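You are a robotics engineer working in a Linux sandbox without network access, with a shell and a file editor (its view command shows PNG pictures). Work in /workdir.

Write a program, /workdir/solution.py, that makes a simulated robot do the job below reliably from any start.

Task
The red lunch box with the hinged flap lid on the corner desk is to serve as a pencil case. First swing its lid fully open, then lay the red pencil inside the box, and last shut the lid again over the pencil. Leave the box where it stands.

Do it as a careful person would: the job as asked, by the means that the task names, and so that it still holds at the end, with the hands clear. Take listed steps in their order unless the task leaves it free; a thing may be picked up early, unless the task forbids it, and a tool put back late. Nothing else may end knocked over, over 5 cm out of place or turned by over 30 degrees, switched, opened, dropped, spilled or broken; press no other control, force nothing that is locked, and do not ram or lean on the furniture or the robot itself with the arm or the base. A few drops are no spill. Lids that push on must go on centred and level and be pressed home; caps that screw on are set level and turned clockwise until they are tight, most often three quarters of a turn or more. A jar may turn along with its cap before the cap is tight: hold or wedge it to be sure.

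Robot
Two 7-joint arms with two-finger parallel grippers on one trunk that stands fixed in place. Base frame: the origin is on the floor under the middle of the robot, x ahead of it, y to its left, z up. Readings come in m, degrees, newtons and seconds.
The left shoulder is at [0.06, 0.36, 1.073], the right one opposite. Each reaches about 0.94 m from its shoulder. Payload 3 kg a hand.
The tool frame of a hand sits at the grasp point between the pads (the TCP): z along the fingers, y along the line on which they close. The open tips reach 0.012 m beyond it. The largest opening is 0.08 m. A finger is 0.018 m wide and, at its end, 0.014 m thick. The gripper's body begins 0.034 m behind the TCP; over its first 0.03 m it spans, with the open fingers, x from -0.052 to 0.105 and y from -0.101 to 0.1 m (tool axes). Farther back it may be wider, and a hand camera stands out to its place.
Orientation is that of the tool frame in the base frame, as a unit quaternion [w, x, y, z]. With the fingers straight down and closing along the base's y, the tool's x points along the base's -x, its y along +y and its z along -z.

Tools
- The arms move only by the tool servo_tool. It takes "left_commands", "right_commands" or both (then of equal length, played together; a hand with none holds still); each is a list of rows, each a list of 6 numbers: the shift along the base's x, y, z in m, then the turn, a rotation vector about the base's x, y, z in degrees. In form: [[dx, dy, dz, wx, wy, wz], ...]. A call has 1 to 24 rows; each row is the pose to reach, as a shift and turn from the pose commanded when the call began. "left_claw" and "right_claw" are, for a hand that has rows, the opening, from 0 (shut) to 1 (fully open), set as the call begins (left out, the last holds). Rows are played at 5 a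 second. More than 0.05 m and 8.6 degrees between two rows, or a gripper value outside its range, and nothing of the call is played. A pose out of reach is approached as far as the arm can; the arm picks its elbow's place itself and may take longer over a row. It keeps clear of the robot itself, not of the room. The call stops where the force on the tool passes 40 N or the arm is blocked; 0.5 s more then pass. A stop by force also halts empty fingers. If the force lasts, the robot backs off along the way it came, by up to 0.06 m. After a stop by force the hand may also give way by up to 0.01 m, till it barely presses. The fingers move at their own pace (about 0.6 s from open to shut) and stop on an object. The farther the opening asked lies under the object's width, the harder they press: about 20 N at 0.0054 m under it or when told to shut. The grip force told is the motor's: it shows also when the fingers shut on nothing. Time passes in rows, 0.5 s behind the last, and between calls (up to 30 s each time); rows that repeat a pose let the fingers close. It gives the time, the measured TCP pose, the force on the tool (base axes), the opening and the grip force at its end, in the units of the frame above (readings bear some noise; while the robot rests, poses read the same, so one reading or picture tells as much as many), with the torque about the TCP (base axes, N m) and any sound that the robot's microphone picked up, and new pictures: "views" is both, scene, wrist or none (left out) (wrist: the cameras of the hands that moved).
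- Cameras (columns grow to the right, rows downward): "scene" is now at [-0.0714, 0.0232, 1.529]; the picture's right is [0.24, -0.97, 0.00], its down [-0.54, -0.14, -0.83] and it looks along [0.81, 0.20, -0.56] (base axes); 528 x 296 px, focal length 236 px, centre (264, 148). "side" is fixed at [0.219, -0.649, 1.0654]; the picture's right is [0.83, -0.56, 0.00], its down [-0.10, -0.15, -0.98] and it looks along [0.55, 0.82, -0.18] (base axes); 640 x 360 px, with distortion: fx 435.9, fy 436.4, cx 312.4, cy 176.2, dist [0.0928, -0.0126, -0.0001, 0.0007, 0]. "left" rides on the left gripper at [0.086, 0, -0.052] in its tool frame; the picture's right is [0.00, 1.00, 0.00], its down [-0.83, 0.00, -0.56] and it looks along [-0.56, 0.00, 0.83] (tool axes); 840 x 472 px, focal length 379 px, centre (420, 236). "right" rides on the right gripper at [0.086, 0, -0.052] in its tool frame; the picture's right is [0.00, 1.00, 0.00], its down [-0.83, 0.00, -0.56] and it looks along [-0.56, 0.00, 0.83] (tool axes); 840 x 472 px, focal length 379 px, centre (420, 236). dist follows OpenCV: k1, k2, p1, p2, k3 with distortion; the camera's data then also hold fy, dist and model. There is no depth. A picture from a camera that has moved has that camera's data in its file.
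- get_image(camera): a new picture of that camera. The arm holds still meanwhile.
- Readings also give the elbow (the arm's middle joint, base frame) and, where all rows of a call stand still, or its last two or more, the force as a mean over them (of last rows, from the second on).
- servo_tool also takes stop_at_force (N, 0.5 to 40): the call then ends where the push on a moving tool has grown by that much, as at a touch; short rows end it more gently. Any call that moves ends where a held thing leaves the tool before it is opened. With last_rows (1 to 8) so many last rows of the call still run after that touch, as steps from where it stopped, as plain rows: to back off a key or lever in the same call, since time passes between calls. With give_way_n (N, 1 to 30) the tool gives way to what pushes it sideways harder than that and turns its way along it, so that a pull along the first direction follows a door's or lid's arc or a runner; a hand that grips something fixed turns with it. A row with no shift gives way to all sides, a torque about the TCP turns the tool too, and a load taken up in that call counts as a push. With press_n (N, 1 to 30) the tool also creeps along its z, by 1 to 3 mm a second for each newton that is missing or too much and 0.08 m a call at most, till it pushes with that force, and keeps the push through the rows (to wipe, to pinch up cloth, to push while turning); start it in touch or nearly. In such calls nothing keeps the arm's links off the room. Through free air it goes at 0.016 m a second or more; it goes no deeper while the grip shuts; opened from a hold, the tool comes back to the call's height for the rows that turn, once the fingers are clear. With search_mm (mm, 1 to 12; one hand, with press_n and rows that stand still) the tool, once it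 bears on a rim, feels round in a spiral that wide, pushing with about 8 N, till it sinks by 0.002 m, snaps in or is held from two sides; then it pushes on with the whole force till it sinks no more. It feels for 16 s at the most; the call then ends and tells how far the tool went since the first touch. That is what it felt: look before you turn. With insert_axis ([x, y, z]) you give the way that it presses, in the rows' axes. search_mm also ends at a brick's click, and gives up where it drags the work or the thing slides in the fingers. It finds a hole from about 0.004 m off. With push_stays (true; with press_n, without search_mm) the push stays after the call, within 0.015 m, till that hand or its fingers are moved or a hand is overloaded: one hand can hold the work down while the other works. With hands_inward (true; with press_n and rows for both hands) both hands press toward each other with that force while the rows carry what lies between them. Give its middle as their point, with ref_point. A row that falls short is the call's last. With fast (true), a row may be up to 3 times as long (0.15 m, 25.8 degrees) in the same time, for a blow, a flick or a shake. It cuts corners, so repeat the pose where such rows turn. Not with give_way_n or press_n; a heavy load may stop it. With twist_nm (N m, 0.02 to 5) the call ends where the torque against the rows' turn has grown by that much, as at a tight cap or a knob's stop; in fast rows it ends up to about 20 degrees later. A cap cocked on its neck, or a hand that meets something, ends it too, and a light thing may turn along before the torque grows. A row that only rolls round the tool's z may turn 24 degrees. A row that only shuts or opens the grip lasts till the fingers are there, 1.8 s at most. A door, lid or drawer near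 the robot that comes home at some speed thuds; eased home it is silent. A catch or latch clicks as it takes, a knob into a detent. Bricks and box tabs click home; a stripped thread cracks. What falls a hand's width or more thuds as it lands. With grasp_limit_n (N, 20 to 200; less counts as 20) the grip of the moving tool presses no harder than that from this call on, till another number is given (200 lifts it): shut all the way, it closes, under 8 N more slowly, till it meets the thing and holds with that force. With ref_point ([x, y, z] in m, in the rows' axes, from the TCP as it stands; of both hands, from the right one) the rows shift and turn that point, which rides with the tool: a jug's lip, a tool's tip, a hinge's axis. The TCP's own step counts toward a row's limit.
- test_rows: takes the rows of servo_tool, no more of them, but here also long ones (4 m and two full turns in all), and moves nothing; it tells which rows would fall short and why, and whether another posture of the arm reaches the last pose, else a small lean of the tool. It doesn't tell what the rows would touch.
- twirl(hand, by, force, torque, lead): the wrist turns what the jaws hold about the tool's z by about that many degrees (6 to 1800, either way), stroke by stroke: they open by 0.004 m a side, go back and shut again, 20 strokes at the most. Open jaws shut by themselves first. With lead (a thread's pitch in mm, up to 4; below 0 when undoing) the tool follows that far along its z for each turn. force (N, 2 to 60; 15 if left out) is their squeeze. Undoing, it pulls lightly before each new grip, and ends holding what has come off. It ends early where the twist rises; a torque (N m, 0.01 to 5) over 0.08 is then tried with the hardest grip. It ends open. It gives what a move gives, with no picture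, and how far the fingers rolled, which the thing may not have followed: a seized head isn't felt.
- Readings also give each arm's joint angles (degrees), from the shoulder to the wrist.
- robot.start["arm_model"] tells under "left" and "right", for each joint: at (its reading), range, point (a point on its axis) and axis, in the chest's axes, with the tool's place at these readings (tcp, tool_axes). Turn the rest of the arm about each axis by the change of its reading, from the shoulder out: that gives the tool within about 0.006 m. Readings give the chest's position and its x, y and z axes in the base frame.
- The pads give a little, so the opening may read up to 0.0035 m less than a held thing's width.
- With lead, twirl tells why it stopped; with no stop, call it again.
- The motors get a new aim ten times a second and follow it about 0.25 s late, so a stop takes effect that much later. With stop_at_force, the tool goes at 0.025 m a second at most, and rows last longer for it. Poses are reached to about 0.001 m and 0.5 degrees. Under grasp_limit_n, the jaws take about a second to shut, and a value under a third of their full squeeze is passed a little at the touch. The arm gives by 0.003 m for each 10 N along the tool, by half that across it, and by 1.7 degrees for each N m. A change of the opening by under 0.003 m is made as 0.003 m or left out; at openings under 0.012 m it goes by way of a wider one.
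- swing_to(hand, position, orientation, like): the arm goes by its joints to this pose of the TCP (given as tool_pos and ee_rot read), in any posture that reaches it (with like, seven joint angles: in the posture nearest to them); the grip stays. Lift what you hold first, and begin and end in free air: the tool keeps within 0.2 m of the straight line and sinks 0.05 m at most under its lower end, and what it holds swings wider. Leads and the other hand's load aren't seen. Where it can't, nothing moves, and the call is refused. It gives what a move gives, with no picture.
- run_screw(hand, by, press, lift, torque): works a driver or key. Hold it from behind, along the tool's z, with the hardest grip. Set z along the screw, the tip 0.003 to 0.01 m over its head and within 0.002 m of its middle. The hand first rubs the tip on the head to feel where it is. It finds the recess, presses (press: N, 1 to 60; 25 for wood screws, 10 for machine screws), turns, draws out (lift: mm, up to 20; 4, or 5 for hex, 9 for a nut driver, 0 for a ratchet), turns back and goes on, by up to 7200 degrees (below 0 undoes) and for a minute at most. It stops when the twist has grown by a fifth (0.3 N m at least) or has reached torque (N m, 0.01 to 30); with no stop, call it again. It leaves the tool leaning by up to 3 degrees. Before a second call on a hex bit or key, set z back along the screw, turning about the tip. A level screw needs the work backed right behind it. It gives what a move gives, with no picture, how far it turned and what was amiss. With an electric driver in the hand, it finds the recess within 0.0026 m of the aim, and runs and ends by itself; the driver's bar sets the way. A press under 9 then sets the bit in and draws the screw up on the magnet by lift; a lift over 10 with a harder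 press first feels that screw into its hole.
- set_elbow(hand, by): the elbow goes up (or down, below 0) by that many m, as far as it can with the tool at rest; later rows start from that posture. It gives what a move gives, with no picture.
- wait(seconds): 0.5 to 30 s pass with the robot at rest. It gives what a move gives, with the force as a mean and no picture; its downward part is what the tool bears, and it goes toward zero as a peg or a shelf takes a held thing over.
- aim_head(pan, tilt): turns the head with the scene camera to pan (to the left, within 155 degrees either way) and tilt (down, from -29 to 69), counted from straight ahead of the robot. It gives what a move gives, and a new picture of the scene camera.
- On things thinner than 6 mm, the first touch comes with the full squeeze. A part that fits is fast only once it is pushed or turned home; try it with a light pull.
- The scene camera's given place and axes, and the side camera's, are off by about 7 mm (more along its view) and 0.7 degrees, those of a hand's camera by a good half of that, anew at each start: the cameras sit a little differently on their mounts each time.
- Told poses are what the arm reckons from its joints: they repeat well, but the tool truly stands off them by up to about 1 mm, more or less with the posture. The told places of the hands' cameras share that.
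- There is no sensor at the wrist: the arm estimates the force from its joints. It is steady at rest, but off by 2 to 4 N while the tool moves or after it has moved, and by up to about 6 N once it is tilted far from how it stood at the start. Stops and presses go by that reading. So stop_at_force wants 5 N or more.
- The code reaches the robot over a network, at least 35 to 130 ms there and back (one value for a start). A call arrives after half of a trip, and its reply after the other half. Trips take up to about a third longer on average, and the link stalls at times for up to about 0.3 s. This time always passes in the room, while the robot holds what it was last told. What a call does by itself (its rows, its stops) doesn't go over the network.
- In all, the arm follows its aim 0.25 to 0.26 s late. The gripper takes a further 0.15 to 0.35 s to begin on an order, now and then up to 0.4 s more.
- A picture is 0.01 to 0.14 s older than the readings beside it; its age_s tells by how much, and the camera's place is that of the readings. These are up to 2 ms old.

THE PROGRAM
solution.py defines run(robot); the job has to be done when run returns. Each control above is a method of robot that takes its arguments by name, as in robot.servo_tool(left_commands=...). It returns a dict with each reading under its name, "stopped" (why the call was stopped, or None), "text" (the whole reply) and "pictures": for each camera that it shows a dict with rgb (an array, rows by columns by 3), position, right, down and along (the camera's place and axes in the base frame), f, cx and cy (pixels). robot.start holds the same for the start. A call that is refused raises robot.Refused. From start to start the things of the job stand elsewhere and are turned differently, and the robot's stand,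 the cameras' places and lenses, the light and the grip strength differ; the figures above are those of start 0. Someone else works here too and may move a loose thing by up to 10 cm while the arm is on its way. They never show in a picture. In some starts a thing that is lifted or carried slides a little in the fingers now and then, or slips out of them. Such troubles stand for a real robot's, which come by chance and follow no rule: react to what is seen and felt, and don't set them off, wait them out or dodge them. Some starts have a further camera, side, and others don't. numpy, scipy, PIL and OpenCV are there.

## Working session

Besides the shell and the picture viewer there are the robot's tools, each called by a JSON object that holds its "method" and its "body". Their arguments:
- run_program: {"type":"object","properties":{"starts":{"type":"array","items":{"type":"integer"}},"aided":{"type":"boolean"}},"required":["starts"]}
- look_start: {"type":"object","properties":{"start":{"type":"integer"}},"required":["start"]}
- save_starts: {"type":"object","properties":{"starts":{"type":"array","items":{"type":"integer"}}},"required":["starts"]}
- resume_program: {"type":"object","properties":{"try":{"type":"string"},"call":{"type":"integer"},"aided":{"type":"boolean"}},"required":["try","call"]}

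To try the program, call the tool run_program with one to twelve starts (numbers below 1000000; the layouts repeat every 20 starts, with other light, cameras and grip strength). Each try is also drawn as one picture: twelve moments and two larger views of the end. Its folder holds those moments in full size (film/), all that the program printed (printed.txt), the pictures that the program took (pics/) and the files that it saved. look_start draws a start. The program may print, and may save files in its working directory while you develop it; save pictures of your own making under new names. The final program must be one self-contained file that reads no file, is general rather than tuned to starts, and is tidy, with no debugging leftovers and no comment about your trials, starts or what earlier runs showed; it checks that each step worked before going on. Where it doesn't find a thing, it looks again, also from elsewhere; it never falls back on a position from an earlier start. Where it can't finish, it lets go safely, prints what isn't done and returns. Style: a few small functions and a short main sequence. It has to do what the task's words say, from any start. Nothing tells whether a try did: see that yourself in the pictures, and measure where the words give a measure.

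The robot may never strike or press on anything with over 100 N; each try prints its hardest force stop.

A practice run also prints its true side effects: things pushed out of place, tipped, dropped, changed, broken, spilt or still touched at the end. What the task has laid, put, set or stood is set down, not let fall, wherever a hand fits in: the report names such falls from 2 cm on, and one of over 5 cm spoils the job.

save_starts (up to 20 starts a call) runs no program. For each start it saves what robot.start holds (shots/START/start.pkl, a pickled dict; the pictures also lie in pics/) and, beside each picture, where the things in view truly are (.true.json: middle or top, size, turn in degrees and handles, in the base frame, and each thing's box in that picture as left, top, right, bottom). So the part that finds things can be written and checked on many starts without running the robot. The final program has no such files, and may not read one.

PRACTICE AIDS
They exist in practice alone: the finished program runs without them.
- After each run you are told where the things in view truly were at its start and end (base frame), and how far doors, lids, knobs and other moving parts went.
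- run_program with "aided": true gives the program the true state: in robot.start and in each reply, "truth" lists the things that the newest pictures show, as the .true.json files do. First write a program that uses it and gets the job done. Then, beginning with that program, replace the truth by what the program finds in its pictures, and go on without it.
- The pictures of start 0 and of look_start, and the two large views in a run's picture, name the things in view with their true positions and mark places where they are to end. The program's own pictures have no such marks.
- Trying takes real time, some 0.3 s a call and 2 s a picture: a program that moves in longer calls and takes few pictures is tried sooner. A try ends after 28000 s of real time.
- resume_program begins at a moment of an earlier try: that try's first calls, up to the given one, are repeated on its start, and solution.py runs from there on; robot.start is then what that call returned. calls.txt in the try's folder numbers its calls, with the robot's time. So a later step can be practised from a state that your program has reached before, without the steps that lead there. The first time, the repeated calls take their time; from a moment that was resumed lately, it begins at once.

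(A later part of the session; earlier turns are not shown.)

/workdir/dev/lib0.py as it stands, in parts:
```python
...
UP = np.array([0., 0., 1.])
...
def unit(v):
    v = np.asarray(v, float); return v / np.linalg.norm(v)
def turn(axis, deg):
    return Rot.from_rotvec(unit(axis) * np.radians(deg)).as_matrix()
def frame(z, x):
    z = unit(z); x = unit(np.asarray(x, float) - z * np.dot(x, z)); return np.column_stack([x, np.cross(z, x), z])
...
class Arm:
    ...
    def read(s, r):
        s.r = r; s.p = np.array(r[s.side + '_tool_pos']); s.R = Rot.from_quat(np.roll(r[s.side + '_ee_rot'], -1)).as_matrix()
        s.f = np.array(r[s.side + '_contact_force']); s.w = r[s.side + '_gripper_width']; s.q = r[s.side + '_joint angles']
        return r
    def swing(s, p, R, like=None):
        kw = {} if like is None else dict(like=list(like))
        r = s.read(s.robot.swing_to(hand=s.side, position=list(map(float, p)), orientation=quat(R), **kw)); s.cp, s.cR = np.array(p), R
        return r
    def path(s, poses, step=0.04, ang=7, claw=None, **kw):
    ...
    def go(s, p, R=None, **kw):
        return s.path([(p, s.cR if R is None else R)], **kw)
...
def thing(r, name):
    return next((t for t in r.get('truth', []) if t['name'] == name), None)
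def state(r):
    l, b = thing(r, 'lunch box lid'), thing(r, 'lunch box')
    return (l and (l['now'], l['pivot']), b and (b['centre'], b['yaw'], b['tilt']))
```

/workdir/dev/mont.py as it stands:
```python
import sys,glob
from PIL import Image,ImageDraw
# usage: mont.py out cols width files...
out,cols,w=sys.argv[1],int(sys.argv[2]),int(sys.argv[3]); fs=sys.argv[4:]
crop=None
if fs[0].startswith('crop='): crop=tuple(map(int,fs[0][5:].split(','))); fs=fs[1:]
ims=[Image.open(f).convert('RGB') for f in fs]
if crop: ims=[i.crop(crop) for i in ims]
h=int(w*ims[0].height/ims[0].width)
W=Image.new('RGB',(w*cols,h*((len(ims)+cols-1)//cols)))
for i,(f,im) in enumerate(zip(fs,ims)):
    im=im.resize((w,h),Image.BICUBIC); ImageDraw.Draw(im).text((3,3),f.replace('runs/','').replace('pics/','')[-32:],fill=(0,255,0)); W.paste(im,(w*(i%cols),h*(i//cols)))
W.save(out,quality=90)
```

View /workdir/dev/m.jpg

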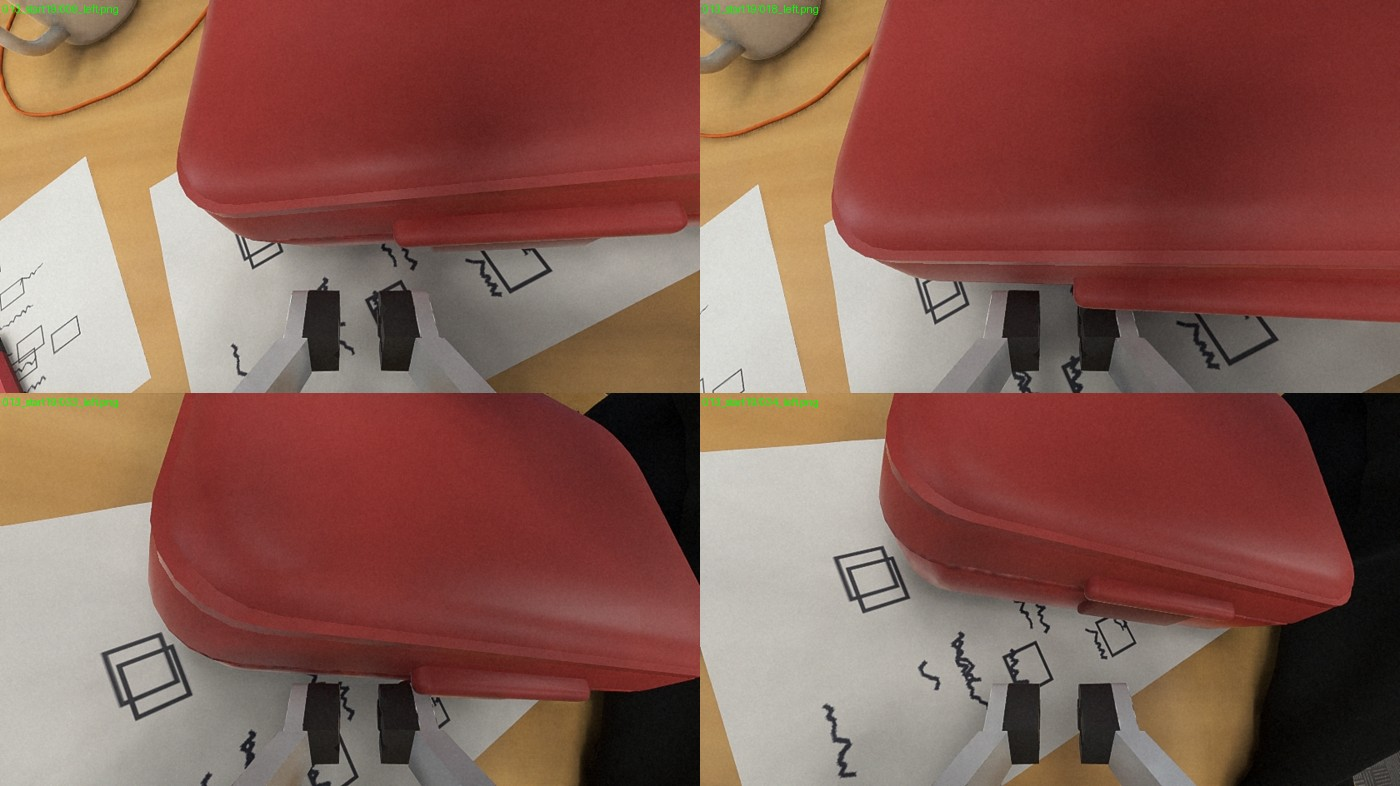

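```bash
cd /workdir; ls; ls dev runs; cat dev/lib0.py; cat dev/e11.py; cat dev/last.sh
```

```text
dev
pics
runs
shots
solution.py
start0
dev:
cam.py
e1.py
e10.py
e11.py
e2.py
e3.py
e4.py
e5.py
e6.py
e7.py
e8.py
e9.py
last.sh
lib0.py
m.jpg
mont.py
scenes.png
sides.jpg
summ.py
t.py

runs:
002_start19
003_start19
004_start19
005_start19
006_start19
007_start19
008_start19
009_start19
010_start19
011_start19
012_start19
013_start19
import numpy as np, cv2, pickle
from scipy.spatial.transform import Rotation as Rot
UP = np.array([0., 0., 1.])
CAM_AT = np.array([0.086, 0, -0.052])
CAM_AXES = np.array([[0, 1, 0], [-0.8273, 0, -0.5618], [-0.5618, 0, 0.8273]]).T
def unit(v):
    v = np.asarray(v, float); return v / np.linalg.norm(v)
def turn(axis, deg):
    return Rot.from_rotvec(unit(axis) * np.radians(deg)).as_matrix()
def frame(z, x):
    z = unit(z); x = unit(np.asarray(x, float) - z * np.dot(x, z)); return np.column_stack([x, np.cross(z, x), z])
def quat(R):
    return np.roll(Rot.from_matrix(R).as_quat(), 1).tolist()
def cam_pose(eye, target, down):
    a = unit(np.asarray(target) - eye); d = unit(np.asarray(down, float) - a * np.dot(down, a))
    R = np.column_stack([np.cross(d, a), d, a]) @ CAM_AXES.T
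    R = Rot.from_matrix(R).as_matrix()
    return np.asarray(eye) - R @ CAM_AT, R
class Arm:
    def __init__(s, robot, side):
        s.robot, s.side = robot, side; s.read(robot.start); s.cp, s.cR = s.p, s.R
    def read(s, r):
        s.r = r; s.p = np.array(r[s.side + '_tool_pos']); s.R = Rot.from_quat(np.roll(r[s.side + '_ee_rot'], -1)).as_matrix()
        s.f = np.array(r[s.side + '_contact_force']); s.w = r[s.side + '_gripper_width']; s.q = r[s.side + '_joint angles']
        return r
    def swing(s, p, R, like=None):
        kw = {} if like is None else dict(like=list(like))
        r = s.read(s.robot.swing_to(hand=s.side, position=list(map(float, p)), orientation=quat(R), **kw)); s.cp, s.cR = np.array(p), R
        return r
    def path(s, poses, step=0.04, ang=7, claw=None, **kw):
        pts = []; p0, R0 = s.cp, s.cR
        for p, R in poses:
            p = np.asarray(p, float); w = Rot.from_matrix(R @ R0.T).as_rotvec()
            n = max(1, int(np.ceil(max(np.linalg.norm(p - p0) / step, np.degrees(np.linalg.norm(w)) / ang))))
            pts += [(p0 + (p - p0) * k / n, Rot.from_rotvec(w * k / n).as_matrix() @ R0) for k in range(1, n + 1)]
            p0, R0 = p, R
        for i in range(0, len(pts), 24):
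            ch = pts[i:i + 24]
            rows = [np.r_[p - s.cp, Rot.from_matrix(R @ s.cR.T).as_rotvec(degrees=True)].tolist() for p, R in ch]
            a = {s.side + '_commands': rows, **kw}
            if claw is not None: a[s.side + '_claw'] = claw
            r = s.read(s.robot.servo_tool(**a))
            if r['stopped'] or 'out of reach' in r['text']:
                print('   !!', str(r['stopped'])[:70], [l for l in r['text'].split('\n') if 'reach' in l])
                s.cp, s.cR = s.p, s.R; return r
            s.cp, s.cR = ch[-1]
        return r
    def go(s, p, R=None, **kw):
        return s.path([(p, s.cR if R is None else R)], **kw)
    def say(s, tag):
        print(tag, 't', s.r['t'], 'p', s.p, 'err', np.round((s.p - s.cp) * 1000, 1), 'f', s.f, 'w', s.w, 'stop', s.r['stopped'], [l for l in s.r['text'].split('\n') if 'sound' in l or 'hear' in l or 'micro' in l], state(s.r))
def thing(r, name):
    return next((t for t in r.get('truth', []) if t['name'] == name), None)
def state(r):
    l, b = thing(r, 'lunch box lid'), thing(r, 'lunch box')
    return (l and (l['now'], l['pivot']), b and (b['centre'], b['yaw'], b['tilt']))
def run(robot):
    L, A = Arm(robot, 'left'), Arm(robot, 'right')
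    lid = thing(robot.start, 'lunch box lid')
    piv = np.array(lid['pivot']); h = np.array(lid['handles'][0]); n = unit((h - piv) * [1, 1, 0]); a = -np.cross(UP, n)
    def tilted(u, deg): return frame(u * np.sin(np.radians(deg)) - UP * np.cos(np.radians(deg)), UP)
    def say(t, r):
        L.read(r); A.read(r); s = state(r)
        print(t, 'L', L.p, L.f, r['left_wrist_torque'], 'R', A.f, s[0] and s[0][0], s[1], [l for l in r['text'].split('\n') if 'click' in l or 'thud' in l])
    s = piv - n * .012 + a * .02; s[2] = .797
    A.go(s - n * .015 + UP * .1, frame(-UP, -n), claw=0); A.go(s - n * .015, step=.02); say('stop', A.go(s, step=.003))
    W, TH = .012, 55
    R0 = tilted(-n, TH); sg = np.sign(R0[:, 1] @ a)
    tipA = np.array([.0095, sg * (W / 2 + .007), .0125])
    ax = np.cross(UP, a)
    def pose(dn, dz, roll):
        R = turn(ax, roll) @ R0
        P = piv + n * (.140 + dn) + a * .059; P[2] = .7742 + dz
        return P - R @ tipA, R
    L.go(L.p * [1, 1, 0] + [-.1, 0, .98], claw=W / .08)
    p, R = pose(.06, .08, -15); L.swing(p, R)
    say('near', L.path([pose(.015, .004, -15)], step=.02, views='wrist'))
    for dn in (0, -.005, -.01):
        say('press', L.path([pose(dn, .004, -15)], step=.002))
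    for dz in (.001, -.002, -.005):
        say('down', L.path([pose(-.01, dz, -15)], step=.002))
    robot.get_image(camera='left')
    for roll in range(-10, 26, 3):
        say('roll %d' % roll, L.path([pose(-.01, -.005, roll)], step=.002, ang=1.5))
    robot.get_image(camera='left')
    say('back', L.path([pose(.03, .0, 23)], step=.005, views='wrist'))
    print('.' * 1500)
#!/bin/bash
cd /workdir; d=$(ls -d runs/* | tail -1); echo $d; cut -c1-${1:-230} $d/printed.txt | grep -v '^\.\.\.\.'; python3 dev/mont.py dev/m.jpg ${2:-3} ${3:-560} $(ls $d/pics/*.png | grep -v /000_)
```

```bash
cd /workdir; cat dev/cam.py dev/mont.py dev/summ.py; ls shots/19 shots/19/pics; cat shots/19/pics/000_scene.true.json | head -c 3000
```

```text
import json,numpy as np
from PIL import Image
def load(f):
    f=f.replace('.png','')
    c={k:(np.array(v) if isinstance(v,list) else v) for k,v in json.load(open(f+'.json')).items()}
    c['rgb']=np.array(Image.open(f+'.png').convert('RGB')); return c
def proj(c,P):
    d=np.asarray(P)-c['position']; z=d@c['along']
    return np.stack([c['cx']+c['f']*(d@c['right'])/z,c['cy']+c['f']*(d@c['down'])/z],-1)
def ray(c,u,v): return c['along']+c['right']*(u-c['cx'])/c['f']+c['down']*(v-c['cy'])/c['f']
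import sys,glob
from PIL import Image,ImageDraw
# usage: mont.py out cols width files...
out,cols,w=sys.argv[1],int(sys.argv[2]),int(sys.argv[3]); fs=sys.argv[4:]
crop=None
if fs[0].startswith('crop='): crop=tuple(map(int,fs[0][5:].split(','))); fs=fs[1:]
ims=[Image.open(f).convert('RGB') for f in fs]
if crop: ims=[i.crop(crop) for i in ims]
h=int(w*ims[0].height/ims[0].width)
W=Image.new('RGB',(w*cols,h*((len(ims)+cols-1)//cols)))
for i,(f,im) in enumerate(zip(fs,ims)):
    im=im.resize((w,h),Image.BICUBIC); ImageDraw.Draw(im).text((3,3),f.replace('runs/','').replace('pics/','')[-32:],fill=(0,255,0)); W.paste(im,(w*(i%cols),h*(i//cols)))
W.save(out,quality=90)
import json,glob,sys,numpy as np,pickle
def truth(s):
    T={}
    for f in sorted(glob.glob(f'/workdir/shots/{s}/pics/*.true.json')):
        for t in json.load(open(f))['things']:
            T.setdefault(t['name'],t).setdefault('cams',[]).append(f.split('000_')[1][:2])
    return T
if __name__=='__main__':
  for s in range(int(sys.argv[1]),int(sys.argv[2])):
    T=truth(s)
    l=T['lunch box lid'];p=T['pencil']
    st=pickle.load(open(f'shots/{s}/start.pkl','rb'))
    h=np.array(l['handles'][0])-l['pivot']
    print(s,'lid',l['centre'],'h',l['handles'][0],'piv',l['pivot'],'dir %.0f len %.3f'%(np.degrees(np.arctan2(h[1],h[0])),np.hypot(*h[:2])),l['shut_open'],l['cams'])
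    print('    pen',p['centre'],p['size'],p['yaw'],p['foot_top_z'],p['cams'],'L',st['left_tool_pos'],'R',st['right_tool_pos'],st['chest position'])
    print('    ',[(k,v['centre'][:2]) for k,v in T.items() if k not in('lunch box lid','pencil')])
shots/19:
pics
start.pkl

shots/19/pics:
000_left.json
000_left.png
000_left.true.json
000_right.json
000_right.png
000_right.true.json
000_scene.json
000_scene.png
000_scene.true.json
000_side.json
000_side.png
000_side.true.json
{"time_s": 0.0, "things": [{"name": "lunch box lid", "centre": [0.695, -0.105, 0.797], "handles": [[0.626, -0.103, 0.781]], "moves": "turns", "axis": [0.02, 1.0, 0.0], "pivot": [0.769, -0.107, 0.775], "now": -0.0, "shut_open": [0.0, 105.0], "box": [300, 139, 343, 166]}, {"name": "pencil", "centre": [0.551, 0.116, 0.734], "size": [0.142, 0.008, 0.007], "yaw": -130.0, "tilt": 0, "foot_top_z": [0.73, 0.738], "box": [265, 161, 283, 180]}, {"name": "fleece wrap", "centre": [0.77, -0.461, 0.79], "corners": [[0.554, -0.162, 0.704], [0.521, -0.209, 0.736], [0.999, -0.623, 0.945], [1.067, -0.541, 0.765]], "top_z": 1.022, "own_corners": [[1.067, -0.541, 0.765], [0.585, -0.187, 0.658], [0.689, -0.447, 0.42], [0.968, -0.583, 0.594]], "lies_open": 0.17, "box": [332, 126, 429, 206]}, {"name": "mug cover", "centre": [0.865, 0.179, 0.834], "size": [0.104, 0.104, 0.038], "yaw": 0.0, "tilt": 0, "foot_top_z": [0.815, 0.853], "box": [267, 114, 284, 125]}, {"name": "lunch box", "centre": [0.698, -0.105, 0.752], "size": [0.21, 0.138, 0.043], "yaw": -91.0, "tilt": 0, "foot_top_z": [0.73, 0.773], "box": [300, 156, 341, 171]}, {"name": "circuit sketch", "centre": [0.607, 0.164, 0.73], "corners": [[0.633, 0.27, 0.73], [0.499, 0.182, 0.73], [0.581, 0.058, 0.73], [0.714, 0.146, 0.73]], "top_z": 0.731, "own_corners": [[0.499, 0.182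, 0.73], [0.581, 0.058, 0.73], [0.714, 0.146, 0.73], [0.633, 0.27, 0.73]], "lies_open": 1.0, "box": [250, 148, 286, 176]}, {"name": "timing sketch", "centre": [0.662, -0.068, 0.73], "corners": [[0.682, 0.084, 0.73], [0.532, 0.015, 0.731], [0.641, -0.221, 0.73], [0.791, -0.152, 0.73]], "top_z": 0.731, "own_corners": [[0.641, -0.221, 0.73], [0.791, -0.152, 0.73], [0.682, 0.084, 0.73], [0.532, 0.015, 0.731]], "lies_open": 1.0, "box": [285, 152, 342, 178]}, {"name": "mug", "centre": [0.847, 0.182, 0.773], "size": [0.123, 0.084, 0.085], "yaw": 170.0, "tilt": 0, "foot_top_z": [0.73, 0.815], "handles": [[0.793, 0.192, 0.778]], "box": [268, 122, 283, 135]}, {"name": "memory card box", "centre": [0.719, 0.331, 0.741], "size": [0.055, 0.04, 0.014], "yaw": 20.0, "tilt": 0, "foot_top_z": [0.734, 0.748], "box": [241, 136, 248, 145]}, {"name": "silver first monitor", "centre": [0.975, 0.389, 1.245], "handles": [[0.644, 0.316, 1.254]], "moves": "turns", "axis": [0.0, 0.0, 1.0], "pivot": [0.963, 0.453, 1.254], "now": 0.0, "shut_open": [0.0, 25.0], "box": [225, 0, 254, 96]}, {"name": "test wire", "centre": [0.834, 0.184, 0.731], "corners": [[0.802, 0.268, 0.731], [0.776, 0.111, 0.731], [0.931, 0.046, 0.731], [0.967, 0.295, 0.731]], "top_z": 0.731, "box": [256, 122, 298, 143]}, {"name": "coaster", "centre": [0.719, 0.331, 0.732], "size": [0.084, 0.084, 0.004], "yaw": 0.0, "tilt": 0, "foot_top_z": [0.73, 0.734], "box": [237, 137, 252, 147]}, {"name": "pen", "centre": [0.871, -0.2, 0.734], "size": [0.142, 0.008, 0.007], "yaw": 0.0, "tilt": 0, "foot_top_z": [0.73, 0.737]}]}
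```

```bash
cd /workdir; ls runs/013_start19 runs/013_start19/*; ls pics start0/*; cat runs/013_start19/printed.txt | cut -c1-220 | head -40
```

```text
runs/013_start19/calls.txt
runs/013_start19/film.png
runs/013_start19/printed.txt
runs/013_start19/solution.py

runs/013_start19:
calls.txt
film
film.png
pics
printed.txt
solution.py

runs/013_start19/film:
00_0s.png
01_6s.png
02_6s.png
03_12s.png
04_18s.png
05_18s.png
06_24s.png
07_24s.png
08_30s.png
09_36s.png
10_36s.png
11_41s.png

runs/013_start19/pics:
000_left.json
000_left.png
000_right.json
000_right.png
000_scene.json
000_scene.png
000_side.json
000_side.png
009_left.json
009_left.png
018_left.json
018_left.png
033_left.json
033_left.png
034_left.json
034_left.png
pics:

start0/pics:
000_left.json
000_left.png
000_right.json
000_right.png
000_scene.json
000_scene.png
000_side.json
000_side.png
stop L [0.6471 0.1552 1.1164] [ 0.3 -0.6  0. ] [0.05, 0.09, 0.03] R [-0.4  0.6 -0.7] -0.0 ([0.698, -0.105, 0.752], -91.0, 0) []
near L [ 0.5996 -0.0556  0.7747] [-0.8 -2.4  0.5] [-0.05, -0.18, 0.0] R [-1.2  0.5 -0.8] -0.0 ([0.698, -0.105, 0.752], -91.0, 0) []
press L [ 0.615  -0.0559  0.7736] [-1.  -2.3  0.3] [-0.01, -0.14, 0.14] R [-1.2  0.5 -0.8] -0.0 ([0.698, -0.105, 0.752], -91.0, 0) []
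press L [ 0.6198 -0.0566  0.7739] [-1.  -2.5  0.7] [0.09, -0.14, 0.16] R [-1.2  0.7 -0.9] -0.0 ([0.701, -0.105, 0.752], -93.0, 0) []
press L [ 0.6237 -0.0563  0.7738] [-3.1 -1.9 -0.9] [0.03, -0.18, 0.12] R [ 0.4  0.5 -1.4] -0.0 ([0.704, -0.104, 0.752], -95.0, 0) []
down L [ 0.6243 -0.0562  0.7716] [-3.4 -1.6  0. ] [0.03, -0.1, 0.12] R [ 0.8  0.5 -0.6] -0.0 ([0.704, -0.104, 0.752], -95.0, 0) []
down L [ 0.6239 -0.0562  0.7685] [-1.5 -1.9  0.6] [0.05, 0.03, 0.15] R [ 0.3  1.  -0.5] -0.0 ([0.704, -0.104, 0.752], -94.0, 0) []
down L [ 0.6244 -0.0562  0.7648] [-0.5 -2.2  0.8] [0.06, 0.04, 0.11] R [ 0.   0.9 -0.6] -0.0 ([0.704, -0.104, 0.752], -94.0, 0) []
roll -10 L [ 0.6242 -0.0567  0.7664] [-0.6 -2.7  0.8] [0.02, -0.02, 0.17] R [0.3 0.6 0.4] -0.0 ([0.704, -0.104, 0.752], -94.0, 0) []
roll -7 L [ 0.6246 -0.0569  0.7665] [-2.9 -1.2  0.5] [-0.01, -0.12, 0.01] R [1.7 0.5 0.2] -0.0 ([0.705, -0.105, 0.752], -94.0, 0) []
roll -4 L [ 0.624  -0.0569  0.7674] [-1.8 -0.7  0.9] [-0.01, -0.05, -0.01] R [ 0.8  0.8 -0.1] -0.0 ([0.704, -0.105, 0.752], -94.0, 0) []
roll -1 L [ 0.6243 -0.0572  0.7691] [-2.5 -1.2  0.1] [0.05, -0.08, 0.1] R [2.1 0.4 0.1] -0.0 ([0.705, -0.105, 0.752], -94.0, 0) []
roll 2 L [ 0.6243 -0.0567  0.769 ] [-3.  -1.7  0.1] [-0.05, 0.08, 0.03] R [2.6 0.5 0.8] -0.0 ([0.705, -0.105, 0.752], -94.0, 0) []
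roll 5 L [ 0.6234 -0.057   0.7703] [-2.4 -1.3  0.5] [-0.04, 0.03, 0.02] R [1.6 0.6 0.9] -0.0 ([0.705, -0.105, 0.752], -94.0, 0) []
roll 8 L [ 0.6235 -0.0573  0.7707] [-2.  -1.1 -0.5] [0.1, 0.04, 0.01] R [2.1 0.6 0.9] 0.0 ([0.705, -0.105, 0.752], -93.0, 0) []
roll 11 L [ 0.6234 -0.0566  0.7711] [-2.1 -1.1 -1.3] [0.01, -0.1, 0.01] R [1.7 0.7 0.7] 0.0 ([0.705, -0.106, 0.753], -93.0, 1) []
roll 14 L [ 0.6235 -0.0568  0.7717] [-2.9 -1.  -0.6] [-0.14, -0.08, 0.06] R [1.8 0.5 1.1] 0.0 ([0.704, -0.106, 0.753], -93.0, 2) []
roll 17 L [ 0.6235 -0.0574  0.7722] [-4.7 -0.5 -0.3] [-0.04, -0.11, -0.16] R [2.2 0.6 0.8] 0.0 ([0.704, -0.106, 0.754], -93.0, 2) []
roll 20 L [ 0.6233 -0.0571  0.7733] [-4.1 -0.4 -0.5] [0.07, -0.14, -0.15] R [2.1 1.1 0.4] 0.0 ([0.704, -0.106, 0.755], -93.0, 3) []
roll 23 L [ 0.6235 -0.0567  0.7741] [-4.6 -0.9 -0.3] [0.05, -0.14, -0.04] R [1.7 0.8 0.1] -0.0 ([0.703, -0.105, 0.756], -93.0, 4) []
back L [ 0.5847 -0.0549  0.779 ] [ 2.4 -2.1  0. ] [0.03, 0.04, 0.05] R [-1.6  0.7 -0.5] -0.0 ([0.699, -0.105, 0.752], -93.0, 0) []
............................................................................................................................................................................................................................
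```

View /workdir/dev/sides.jpg

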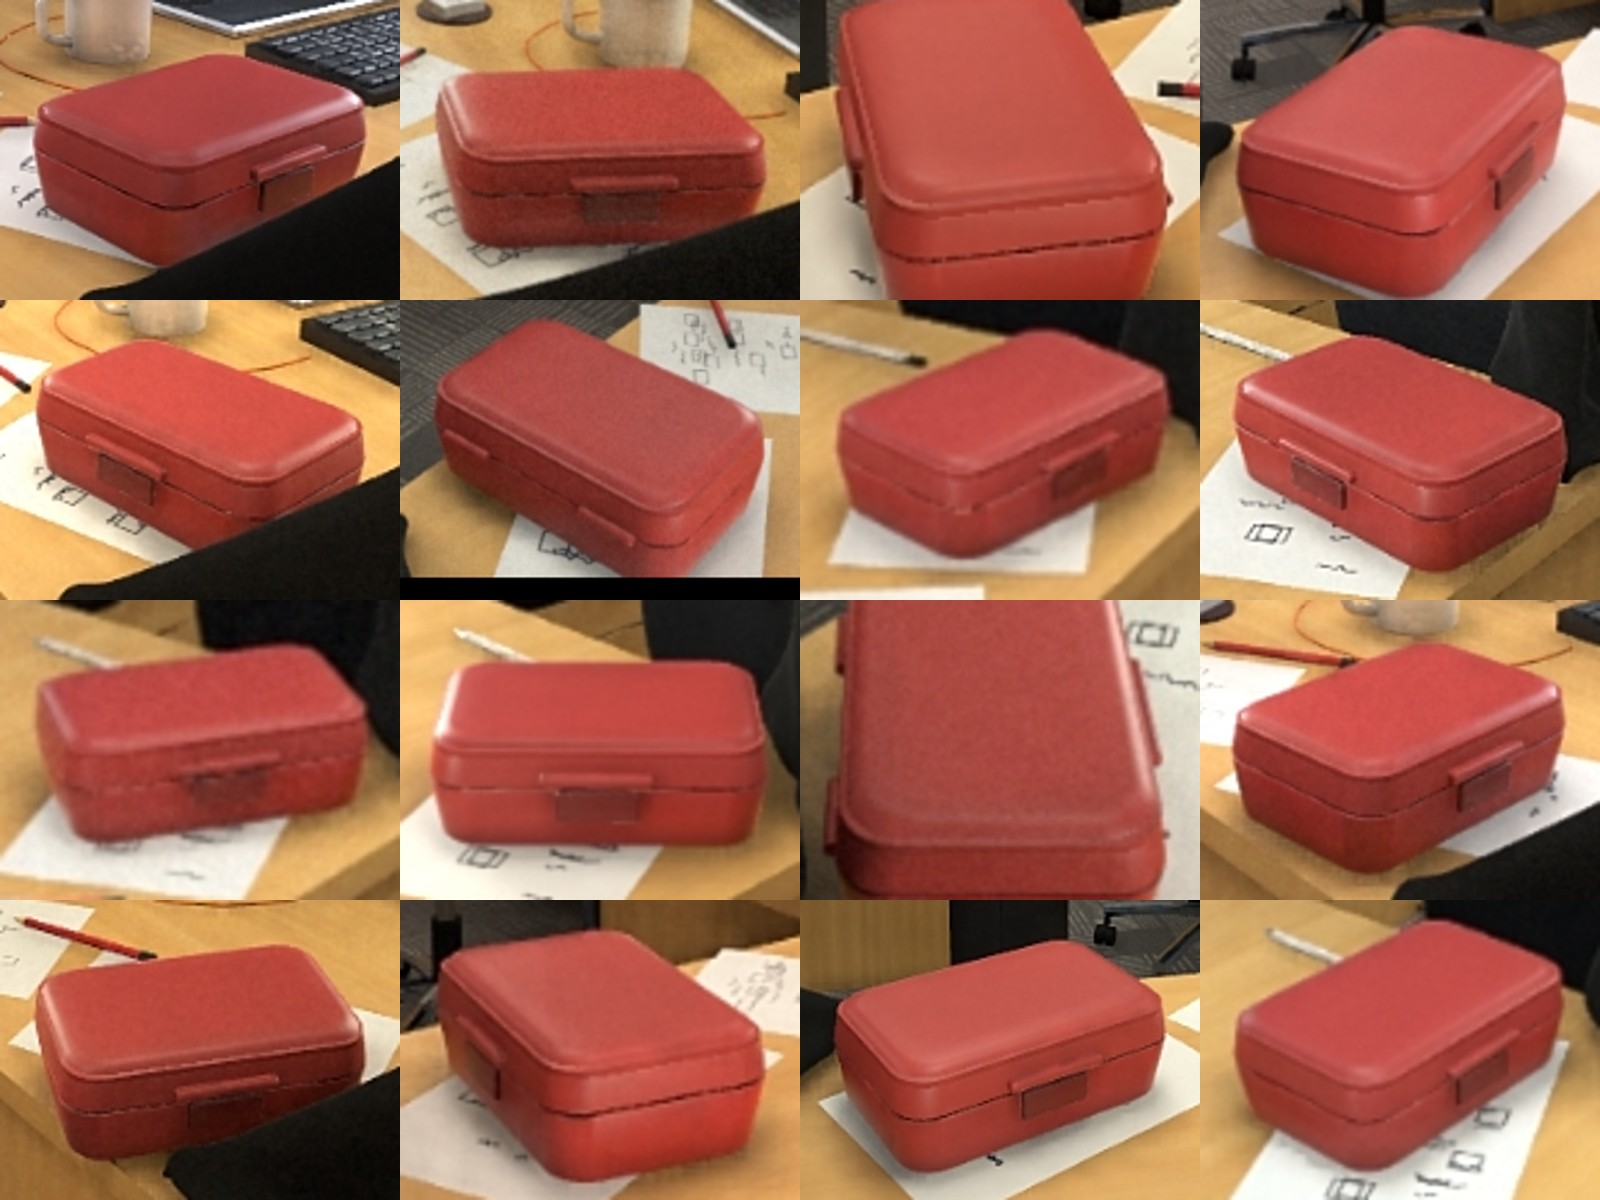

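```bash
cd /workdir; cat > dev/e12.py <<'EOF'
def run(robot):
    L, A = Arm(robot, 'left'), Arm(robot, 'right')
    lid = thing(robot.start, 'lunch box lid')
    piv = np.array(lid['pivot']); h = np.array(lid['handles'][0]); n = unit((h - piv) * [1, 1, 0]); a = -np.cross(UP, n)
    B = np.array([n, a, UP])
    def tilted(u, deg): return frame(u * np.sin(np.radians(deg)) - UP * np.cos(np.radians(deg)), UP)
    f0 = np.zeros(3); t0 = np.zeros(3); g0 = np.zeros(3)
    def say(t, r):
        L.read(r); A.read(r); s = state(r)
        print(t, 'Lf', np.round(B @ (L.f - f0), 1), 'T', np.round(B @ (np.array(r['left_wrist_torque']) - t0), 2), 'Rf', np.round(B @ (A.f - g0), 1), 'err', np.round(B @ (L.p - L.cp) * 1000, 1), s[0] and s[0][0], s[1], [l for l in r['text'].split('\n') if 'click' in l or 'thud' in l])
    s = piv - n * .010 + a * .025; s[2] = .797
    A.go(s - n * .015 + UP * .1, frame(-UP, -n), claw=1); A.go(s - n * .015, step=.02); say('stop', A.go(s, step=.003))
    W, TH = .010, 63
    R0 = tilted(-n, TH); sg = np.sign(R0[:, 1] @ a)
    R0 = turn(UP, 3 * np.sign(np.cross(UP, -a) @ n)) @ R0
    tipA = np.array([.0095, sg * (W / 2 + .007), .0125])
    ax = np.cross(UP, a)
    def pose(dn, dz, roll):
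        R = turn(ax, roll) @ R0
        P = piv + n * (.140 + dn) + a * .058; P[2] = .7742 + dz
        return P - R @ tipA, R
    L.go(L.p * [1, 1, 0] + [-.1, 0, .98], claw=W / .08)
    roll = -12
    p, R = pose(.06, .08, roll); L.swing(p, R)
    dn, dz = .01, .003
    say('near', L.path([pose(dn, dz, roll)], step=.02, views='wrist'))
    dn = .004; L.path([pose(dn, dz, roll)], step=.002); f0 = L.f.copy(); t0 = np.array(L.r['left_wrist_torque']); g0 = np.array(L.r['right_contact_force'])
    while (L.f - f0) @ n < 10 and dn > -.035:
        dn -= .003; say('press %.3f' % dn, L.path([pose(dn, dz, roll)], step=.002))
    while (L.f - f0)[2] < 8 and dz > -.008:
        dz -= .0015; say('down %.4f' % dz, L.path([pose(dn, dz, roll)], step=.002))
    robot.get_image(camera='left')
    for roll in range(-9, 26, 3):
        say('roll %d' % roll, L.path([pose(dn, dz, roll)], step=.002, ang=1.5))
        if (L.f - f0)[2] < 6: dz -= .001
        if state(L.r)[1] and state(L.r)[1][2] > 4: break
    robot.get_image(camera='left'); robot.get_image(camera='side')
    say('back', L.path([pose(.03, dz, roll)], step=.005, views='wrist'))
EOF
cat dev/lib0.py dev/e12.py > solution.py
```

```text
(no output)
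```

{"method": "run_program", "body": {"starts": [19], "aided": true}}

```text
start 19: the program ran to its end; ended at 45 s after 34 calls; force stops 1, the hardest at 40 N; side effects: paper r2 is still touched; picture: runs/014_start19/film.png
truly, at the start (base frame, m): lunch box lid middle [0.695, -0.105, 0.797], turned to -0.0 degrees (shut 0.0, open 105.0); pencil middle [0.551, 0.116, 0.734], turned -130.0 degrees; fleece wrap middle [0.77, -0.461, 0.79], its own corners [[1.067, -0.541, 0.765], [0.585, -0.187, 0.658], [0.689, -0.447, 0.42], [0.968, -0.583, 0.594]], 17% lying open; mug cover middle [0.865, 0.179, 0.834], turned 0.0 degrees; lunch box middle [0.698, -0.105, 0.752], turned -91.0 degrees; circuit sketch middle [0.607, 0.164, 0.73], its own corners [[0.499, 0.182, 0.73], [0.581, 0.058, 0.73], [0.714, 0.146, 0.73], [0.633, 0.27, 0.73]], 100% lying open; timing sketch middle [0.662, -0.068, 0.73], its own corners [[0.641, -0.221, 0.73], [0.791, -0.152, 0.73], [0.682, 0.084, 0.73], [0.532, 0.015, 0.731]], 100% lying open; mug middle [0.847, 0.182, 0.773], turned 170.0 degrees; memory card box middle [0.719, 0.331, 0.741], turned 20.0 degrees; silver first monitor middle [0.975, 0.389, 1.245], turned to 0.0 degrees (shut 0.0, open 25.0); test wire middle [0.834, 0.184, 0.731]; coaster middle [0.719, 0.331, 0.732], turned 0.0 degrees; pen middle [0.871, -0.2, 0.734], turned 0.0 degrees
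truly, at the end (base frame, m): lunch box lid middle [0.684, -0.088, 0.797], turned to -0.0 degrees (shut 0.0, open 105.0); pencil middle [0.551, 0.116, 0.734], turned -130.0 degrees; timing sketch middle [0.638, -0.058, 0.73], its own corners [[0.637, -0.212, 0.73], [0.777, -0.124, 0.73], [0.639, 0.096, 0.73], [0.499, 0.009, 0.731]], 100% lying open; lunch box middle [0.686, -0.088, 0.752], turned -85.0 degrees; pen middle [0.871, -0.2, 0.734], turned 0.0 degrees; circuit sketch middle [0.607, 0.164, 0.73], its own corners [[0.499, 0.182, 0.73], [0.581, 0.058, 0.73], [0.714, 0.146, 0.73], [0.633, 0.27, 0.73]], 100% lying open; mug middle [0.847, 0.182, 0.773], turned 170.0 degrees; mug cover middle [0.865, 0.179, 0.834], turned 0.0 degrees; test wire middle [0.834, 0.184, 0.731]; fleece wrap middle [0.77, -0.461, 0.79], its own corners [[1.067, -0.541, 0.765], [0.585, -0.187, 0.658], [0.689, -0.447, 0.42], [0.968, -0.583, 0.594]], 17% lying open; office chair seat middle [0.915, -0.376, 0.556], turned to -0.0 degrees (shut 0.0, open 360.0); memory card box middle [0.719, 0.331, 0.741], turned 20.0 degrees; coaster middle [0.719, 0.331, 0.732], turned 0.0 degrees; keyboard middle [1.175, 0.016, 0.741], turned 0.0 degrees
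truly, parts that move: lunch box lid turns from 0 (shut) to 105 (open) degrees: -0 at the start, -0 to -0 on the way, -0 at the end; silver first monitor turns from 0 (shut) to 25 (open) degrees: 0 at the start, 0 to 0 on the way, 0 at the end; office chair seat turns from 0 (shut) to 360 (open) degrees: -0 at the start, -0 to -0 on the way, -0 at the end
.0, 0) []
press -0.014 Lf [11.   0.8  1.3] T [ 0.09 -0.26  0.1 ] Rf [-9.4  0.1  2. ] err [ 4.2 -1.6  0.5] -0.0 ([0.706, -0.106, 0.752], -92.0, 0) []
down 0.0015 Lf [11.1  0.9  2.5] T [ 0.17 -0.15  0.12] Rf [-9.7 -0.1  2.2] err [ 3.8 -1.8  0.1] -0.0 ([0.706, -0.106, 0.752], -92.0, 0) []
down 0.0000 Lf [10.7 -0.3  4.7] T [ 0.25 -0.12  0.18] Rf [-9.5 -0.1  2.2] err [ 4.  -1.6  1.2] -0.0 ([0.706, -0.106, 0.752], -92.0, 0) []
   !! stopped in row 1 (left hand): the force on the tool passed its limit a []
down -0.0015 Lf [1.4 1.2 0.3] T [ 0.15 -0.19  0.02] Rf [-1.1 -0.2  0.3] err [0. 0. 0.] -0.0 ([0.706, -0.105, 0.752], -92.0, 0) []
down -0.0030 Lf [ 8.4  0.7 10.4] T [ 0.03 -0.31 -0.01] Rf [-7.  -0.2  1.1] err [ 2.1 -1.6  4.2] -0.0 ([0.708, -0.105, 0.752], -92.0, 0) []
roll -9 Lf [ 4.2  0.8 -1. ] T [ 0.1  -0.07  0.17] Rf [-7.2 -0.4  1.3] err [ 1.5 -0.4 -1.3] -0.0 ([0.708, -0.105, 0.752], -93.0, 0) []
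roll -6 Lf [ 3.1  0.6 -1.5] T [ 0.07 -0.13  0.11] Rf [-6.4 -0.5  1.1] err [ 1.5 -0.1 -1.1] -0.0 ([0.708, -0.105, 0.752], -93.0, 0) []
roll -3 Lf [ 2.9  1.  -0.9] T [ 0.15 -0.24 -0.03] Rf [-6.3 -0.5  0.9] err [ 1.6 -0.3 -0.9] -0.0 ([0.708, -0.105, 0.752], -93.0, 0) []
roll 0 Lf [ 3.1  0.9 -0.9] T [ 0.12 -0.18  0.09] Rf [-6.  -0.4  1.1] err [ 1.4 -0.9 -1. ] -0.0 ([0.708, -0.105, 0.752], -93.0, 0) []
roll 3 Lf [ 1.9  0.6 -1.4] T [ 0.07 -0.09  0.17] Rf [-5.3 -0.3  1. ] err [ 1.5 -0.8 -1. ] -0.0 ([0.708, -0.105, 0.752], -92.0, 0) []
roll 6 Lf [ 2.7  0.6 -1.6] T [ 0.05 -0.1   0.14] Rf [-6.4 -0.1  1.1] err [ 1.   0.1 -0.8] -0.0 ([0.708, -0.105, 0.752], -93.0, 0) []
roll 9 Lf [ 1.9  1.7 -1.4] T [ 0.05 -0.2  -0.04] Rf [-5.1  0.   0.7] err [ 1.2 -0.3 -0.7] -0.0 ([0.708, -0.105, 0.752], -92.0, 0) []
roll 12 Lf [ 4.4  1.3 -0.8] T [ 0.22 -0.11  0.1 ] Rf [-5.8 -0.1  0.8] err [ 1.   0.2 -1.1] -0.0 ([0.708, -0.105, 0.752], -92.0, 0) []
roll 15 Lf [ 3.3  0.6 -0.3] T [ 0.05 -0.11  0.03] Rf [-4.8 -0.1  0.2] err [ 1.2 -0.5 -1.1] -0.0 ([0.708, -0.105, 0.752], -92.0, 0) []
roll 18 Lf [3.2 0.7 0. ] T [ 0.17 -0.03  0.08] Rf [-4.9  0.   0.7] err [ 1.1 -0.4 -1.2] -0.0 ([0.708, -0.105, 0.752], -92.0, 0) []
roll 21 Lf [ 2.8  0.8 -0.9] T [ 0.1  -0.11 -0.05] Rf [-4.1 -0.3  0.4] err [ 1.2 -0.5 -0.5] -0.0 ([0.708, -0.105, 0.752], -92.0, 0) []
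roll 24 Lf [3.1 0.6 5.4] T [-0.72 -0.08  0.  ] Rf [-5.  -0.7  0.7] err [1.3 0.2 2. ] -0.0 ([0.708, -0.105, 0.752], -92.0, 0) []
back Lf [-5.5 -0.9  8.4] T [-0.76  0.26 -0.32] Rf [-0.9 -1.2  0. ] err [-3.1 -0.5  3.2] -0.0 ([0.686, -0.088, 0.752], -85.0, 0) []
```

```bash
cd /workdir; bash dev/last.sh 200 2 800 | head -14; cat runs/014_start19/calls.txt | cut -c1-400 | sed -n 14,22p
```

```text
runs/014_start19
stop Lf [-0.1 -0.7  0. ] T [ 0.05  0.09 -0.06] Rf [-0.1  0.8 -0.9] err [-0.  -0.1  0. ] -0.0 ([0.698, -0.105, 0.752], -91.0, 0) []
near Lf [ 0.  -3.2  1.6] T [-0.12 -0.01  0.09] Rf [ 0.3  1.  -0.8] err [ 0.4  0.2 -0.6] -0.0 ([0.698, -0.105, 0.752], -91.0, 0) []
press 0.001 Lf [0.3 0.5 0.3] T [0.14 0.03 0.04] Rf [-0.1  0.   0.1] err [-0.3  0.4  0.5] -0.0 ([0.698, -0.105, 0.752], -91.0, 0) []
press -0.002 Lf [0.  0.9 0.1] T [ 0.18 -0.22  0.14] Rf [-0.1  0.   0. ] err [0.  0.3 0.5] -0.0 ([0.699, -0.105, 0.752], -92.0, 0) []
press -0.005 Lf [ 1.3  1.2 -0.7] T [ 0.15 -0.2   0.01] Rf [-0.1  0.   0.1] err [0.5 0.  0.6] -0.0 ([0.7, -0.105, 0.752], -93.0, 0) []
press -0.008 Lf [ 3.7  0.9 -0.3] T [ 0.11 -0.22  0.08] Rf [-1.6  0.5  0.8] err [1.  0.1 0.4] -0.0 ([0.703, -0.106, 0.752], -92.0, 0) []
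press -0.011 Lf [7.3 0.9 0.3] T [ 0.1  -0.12  0.21] Rf [-5.5  0.3  1.7] err [ 3.  -1.   0.1] -0.0 ([0.704, -0.106, 0.752], -92.0, 0) []
press -0.014 Lf [11.   0.8  1.3] T [ 0.09 -0.26  0.1 ] Rf [-9.4  0.1  2. ] err [ 4.2 -1.6  0.5] -0.0 ([0.706, -0.106, 0.752], -92.0, 0) []
down 0.0015 Lf [11.1  0.9  2.5] T [ 0.17 -0.15  0.12] Rf [-9.7 -0.1  2.2] err [ 3.8 -1.8  0.1] -0.0 ([0.706, -0.106, 0.752], -92.0, 0) []
down 0.0000 Lf [10.7 -0.3  4.7] T [ 0.25 -0.12  0.18] Rf [-9.5 -0.1  2.2] err [ 4.  -1.6  1.2] -0.0 ([0.706, -0.106, 0.752], -92.0, 0) []
   !! stopped in row 1 (left hand): the force on the tool passed its limit a []
down -0.0015 Lf [1.4 1.2 0.3] T [ 0.15 -0.19  0.02] Rf [-1.1 -0.2  0.3] err [0. 0. 0.] -0.0 ([0.706, -0.105, 0.752], -92.0, 0) []
down -0.0030 Lf [ 8.4  0.7 10.4] T [ 0.03 -0.31 -0.01] Rf [-7.  -0.2  1.1] err [ 2.1 -1.6  4.2] -0.0 ([0.708, -0.105, 0.752], -92.0, 0) []
14 23.8 s servo_tool
15 24.6 s servo_tool
16 25.4 s servo_tool
17 26.5 s servo_tool
18 27.9 s servo_tool
19 28.0 s get_image
20 29.3 s servo_tool
21 30.3 s servo_tool
22 31.5 s servo_tool
```

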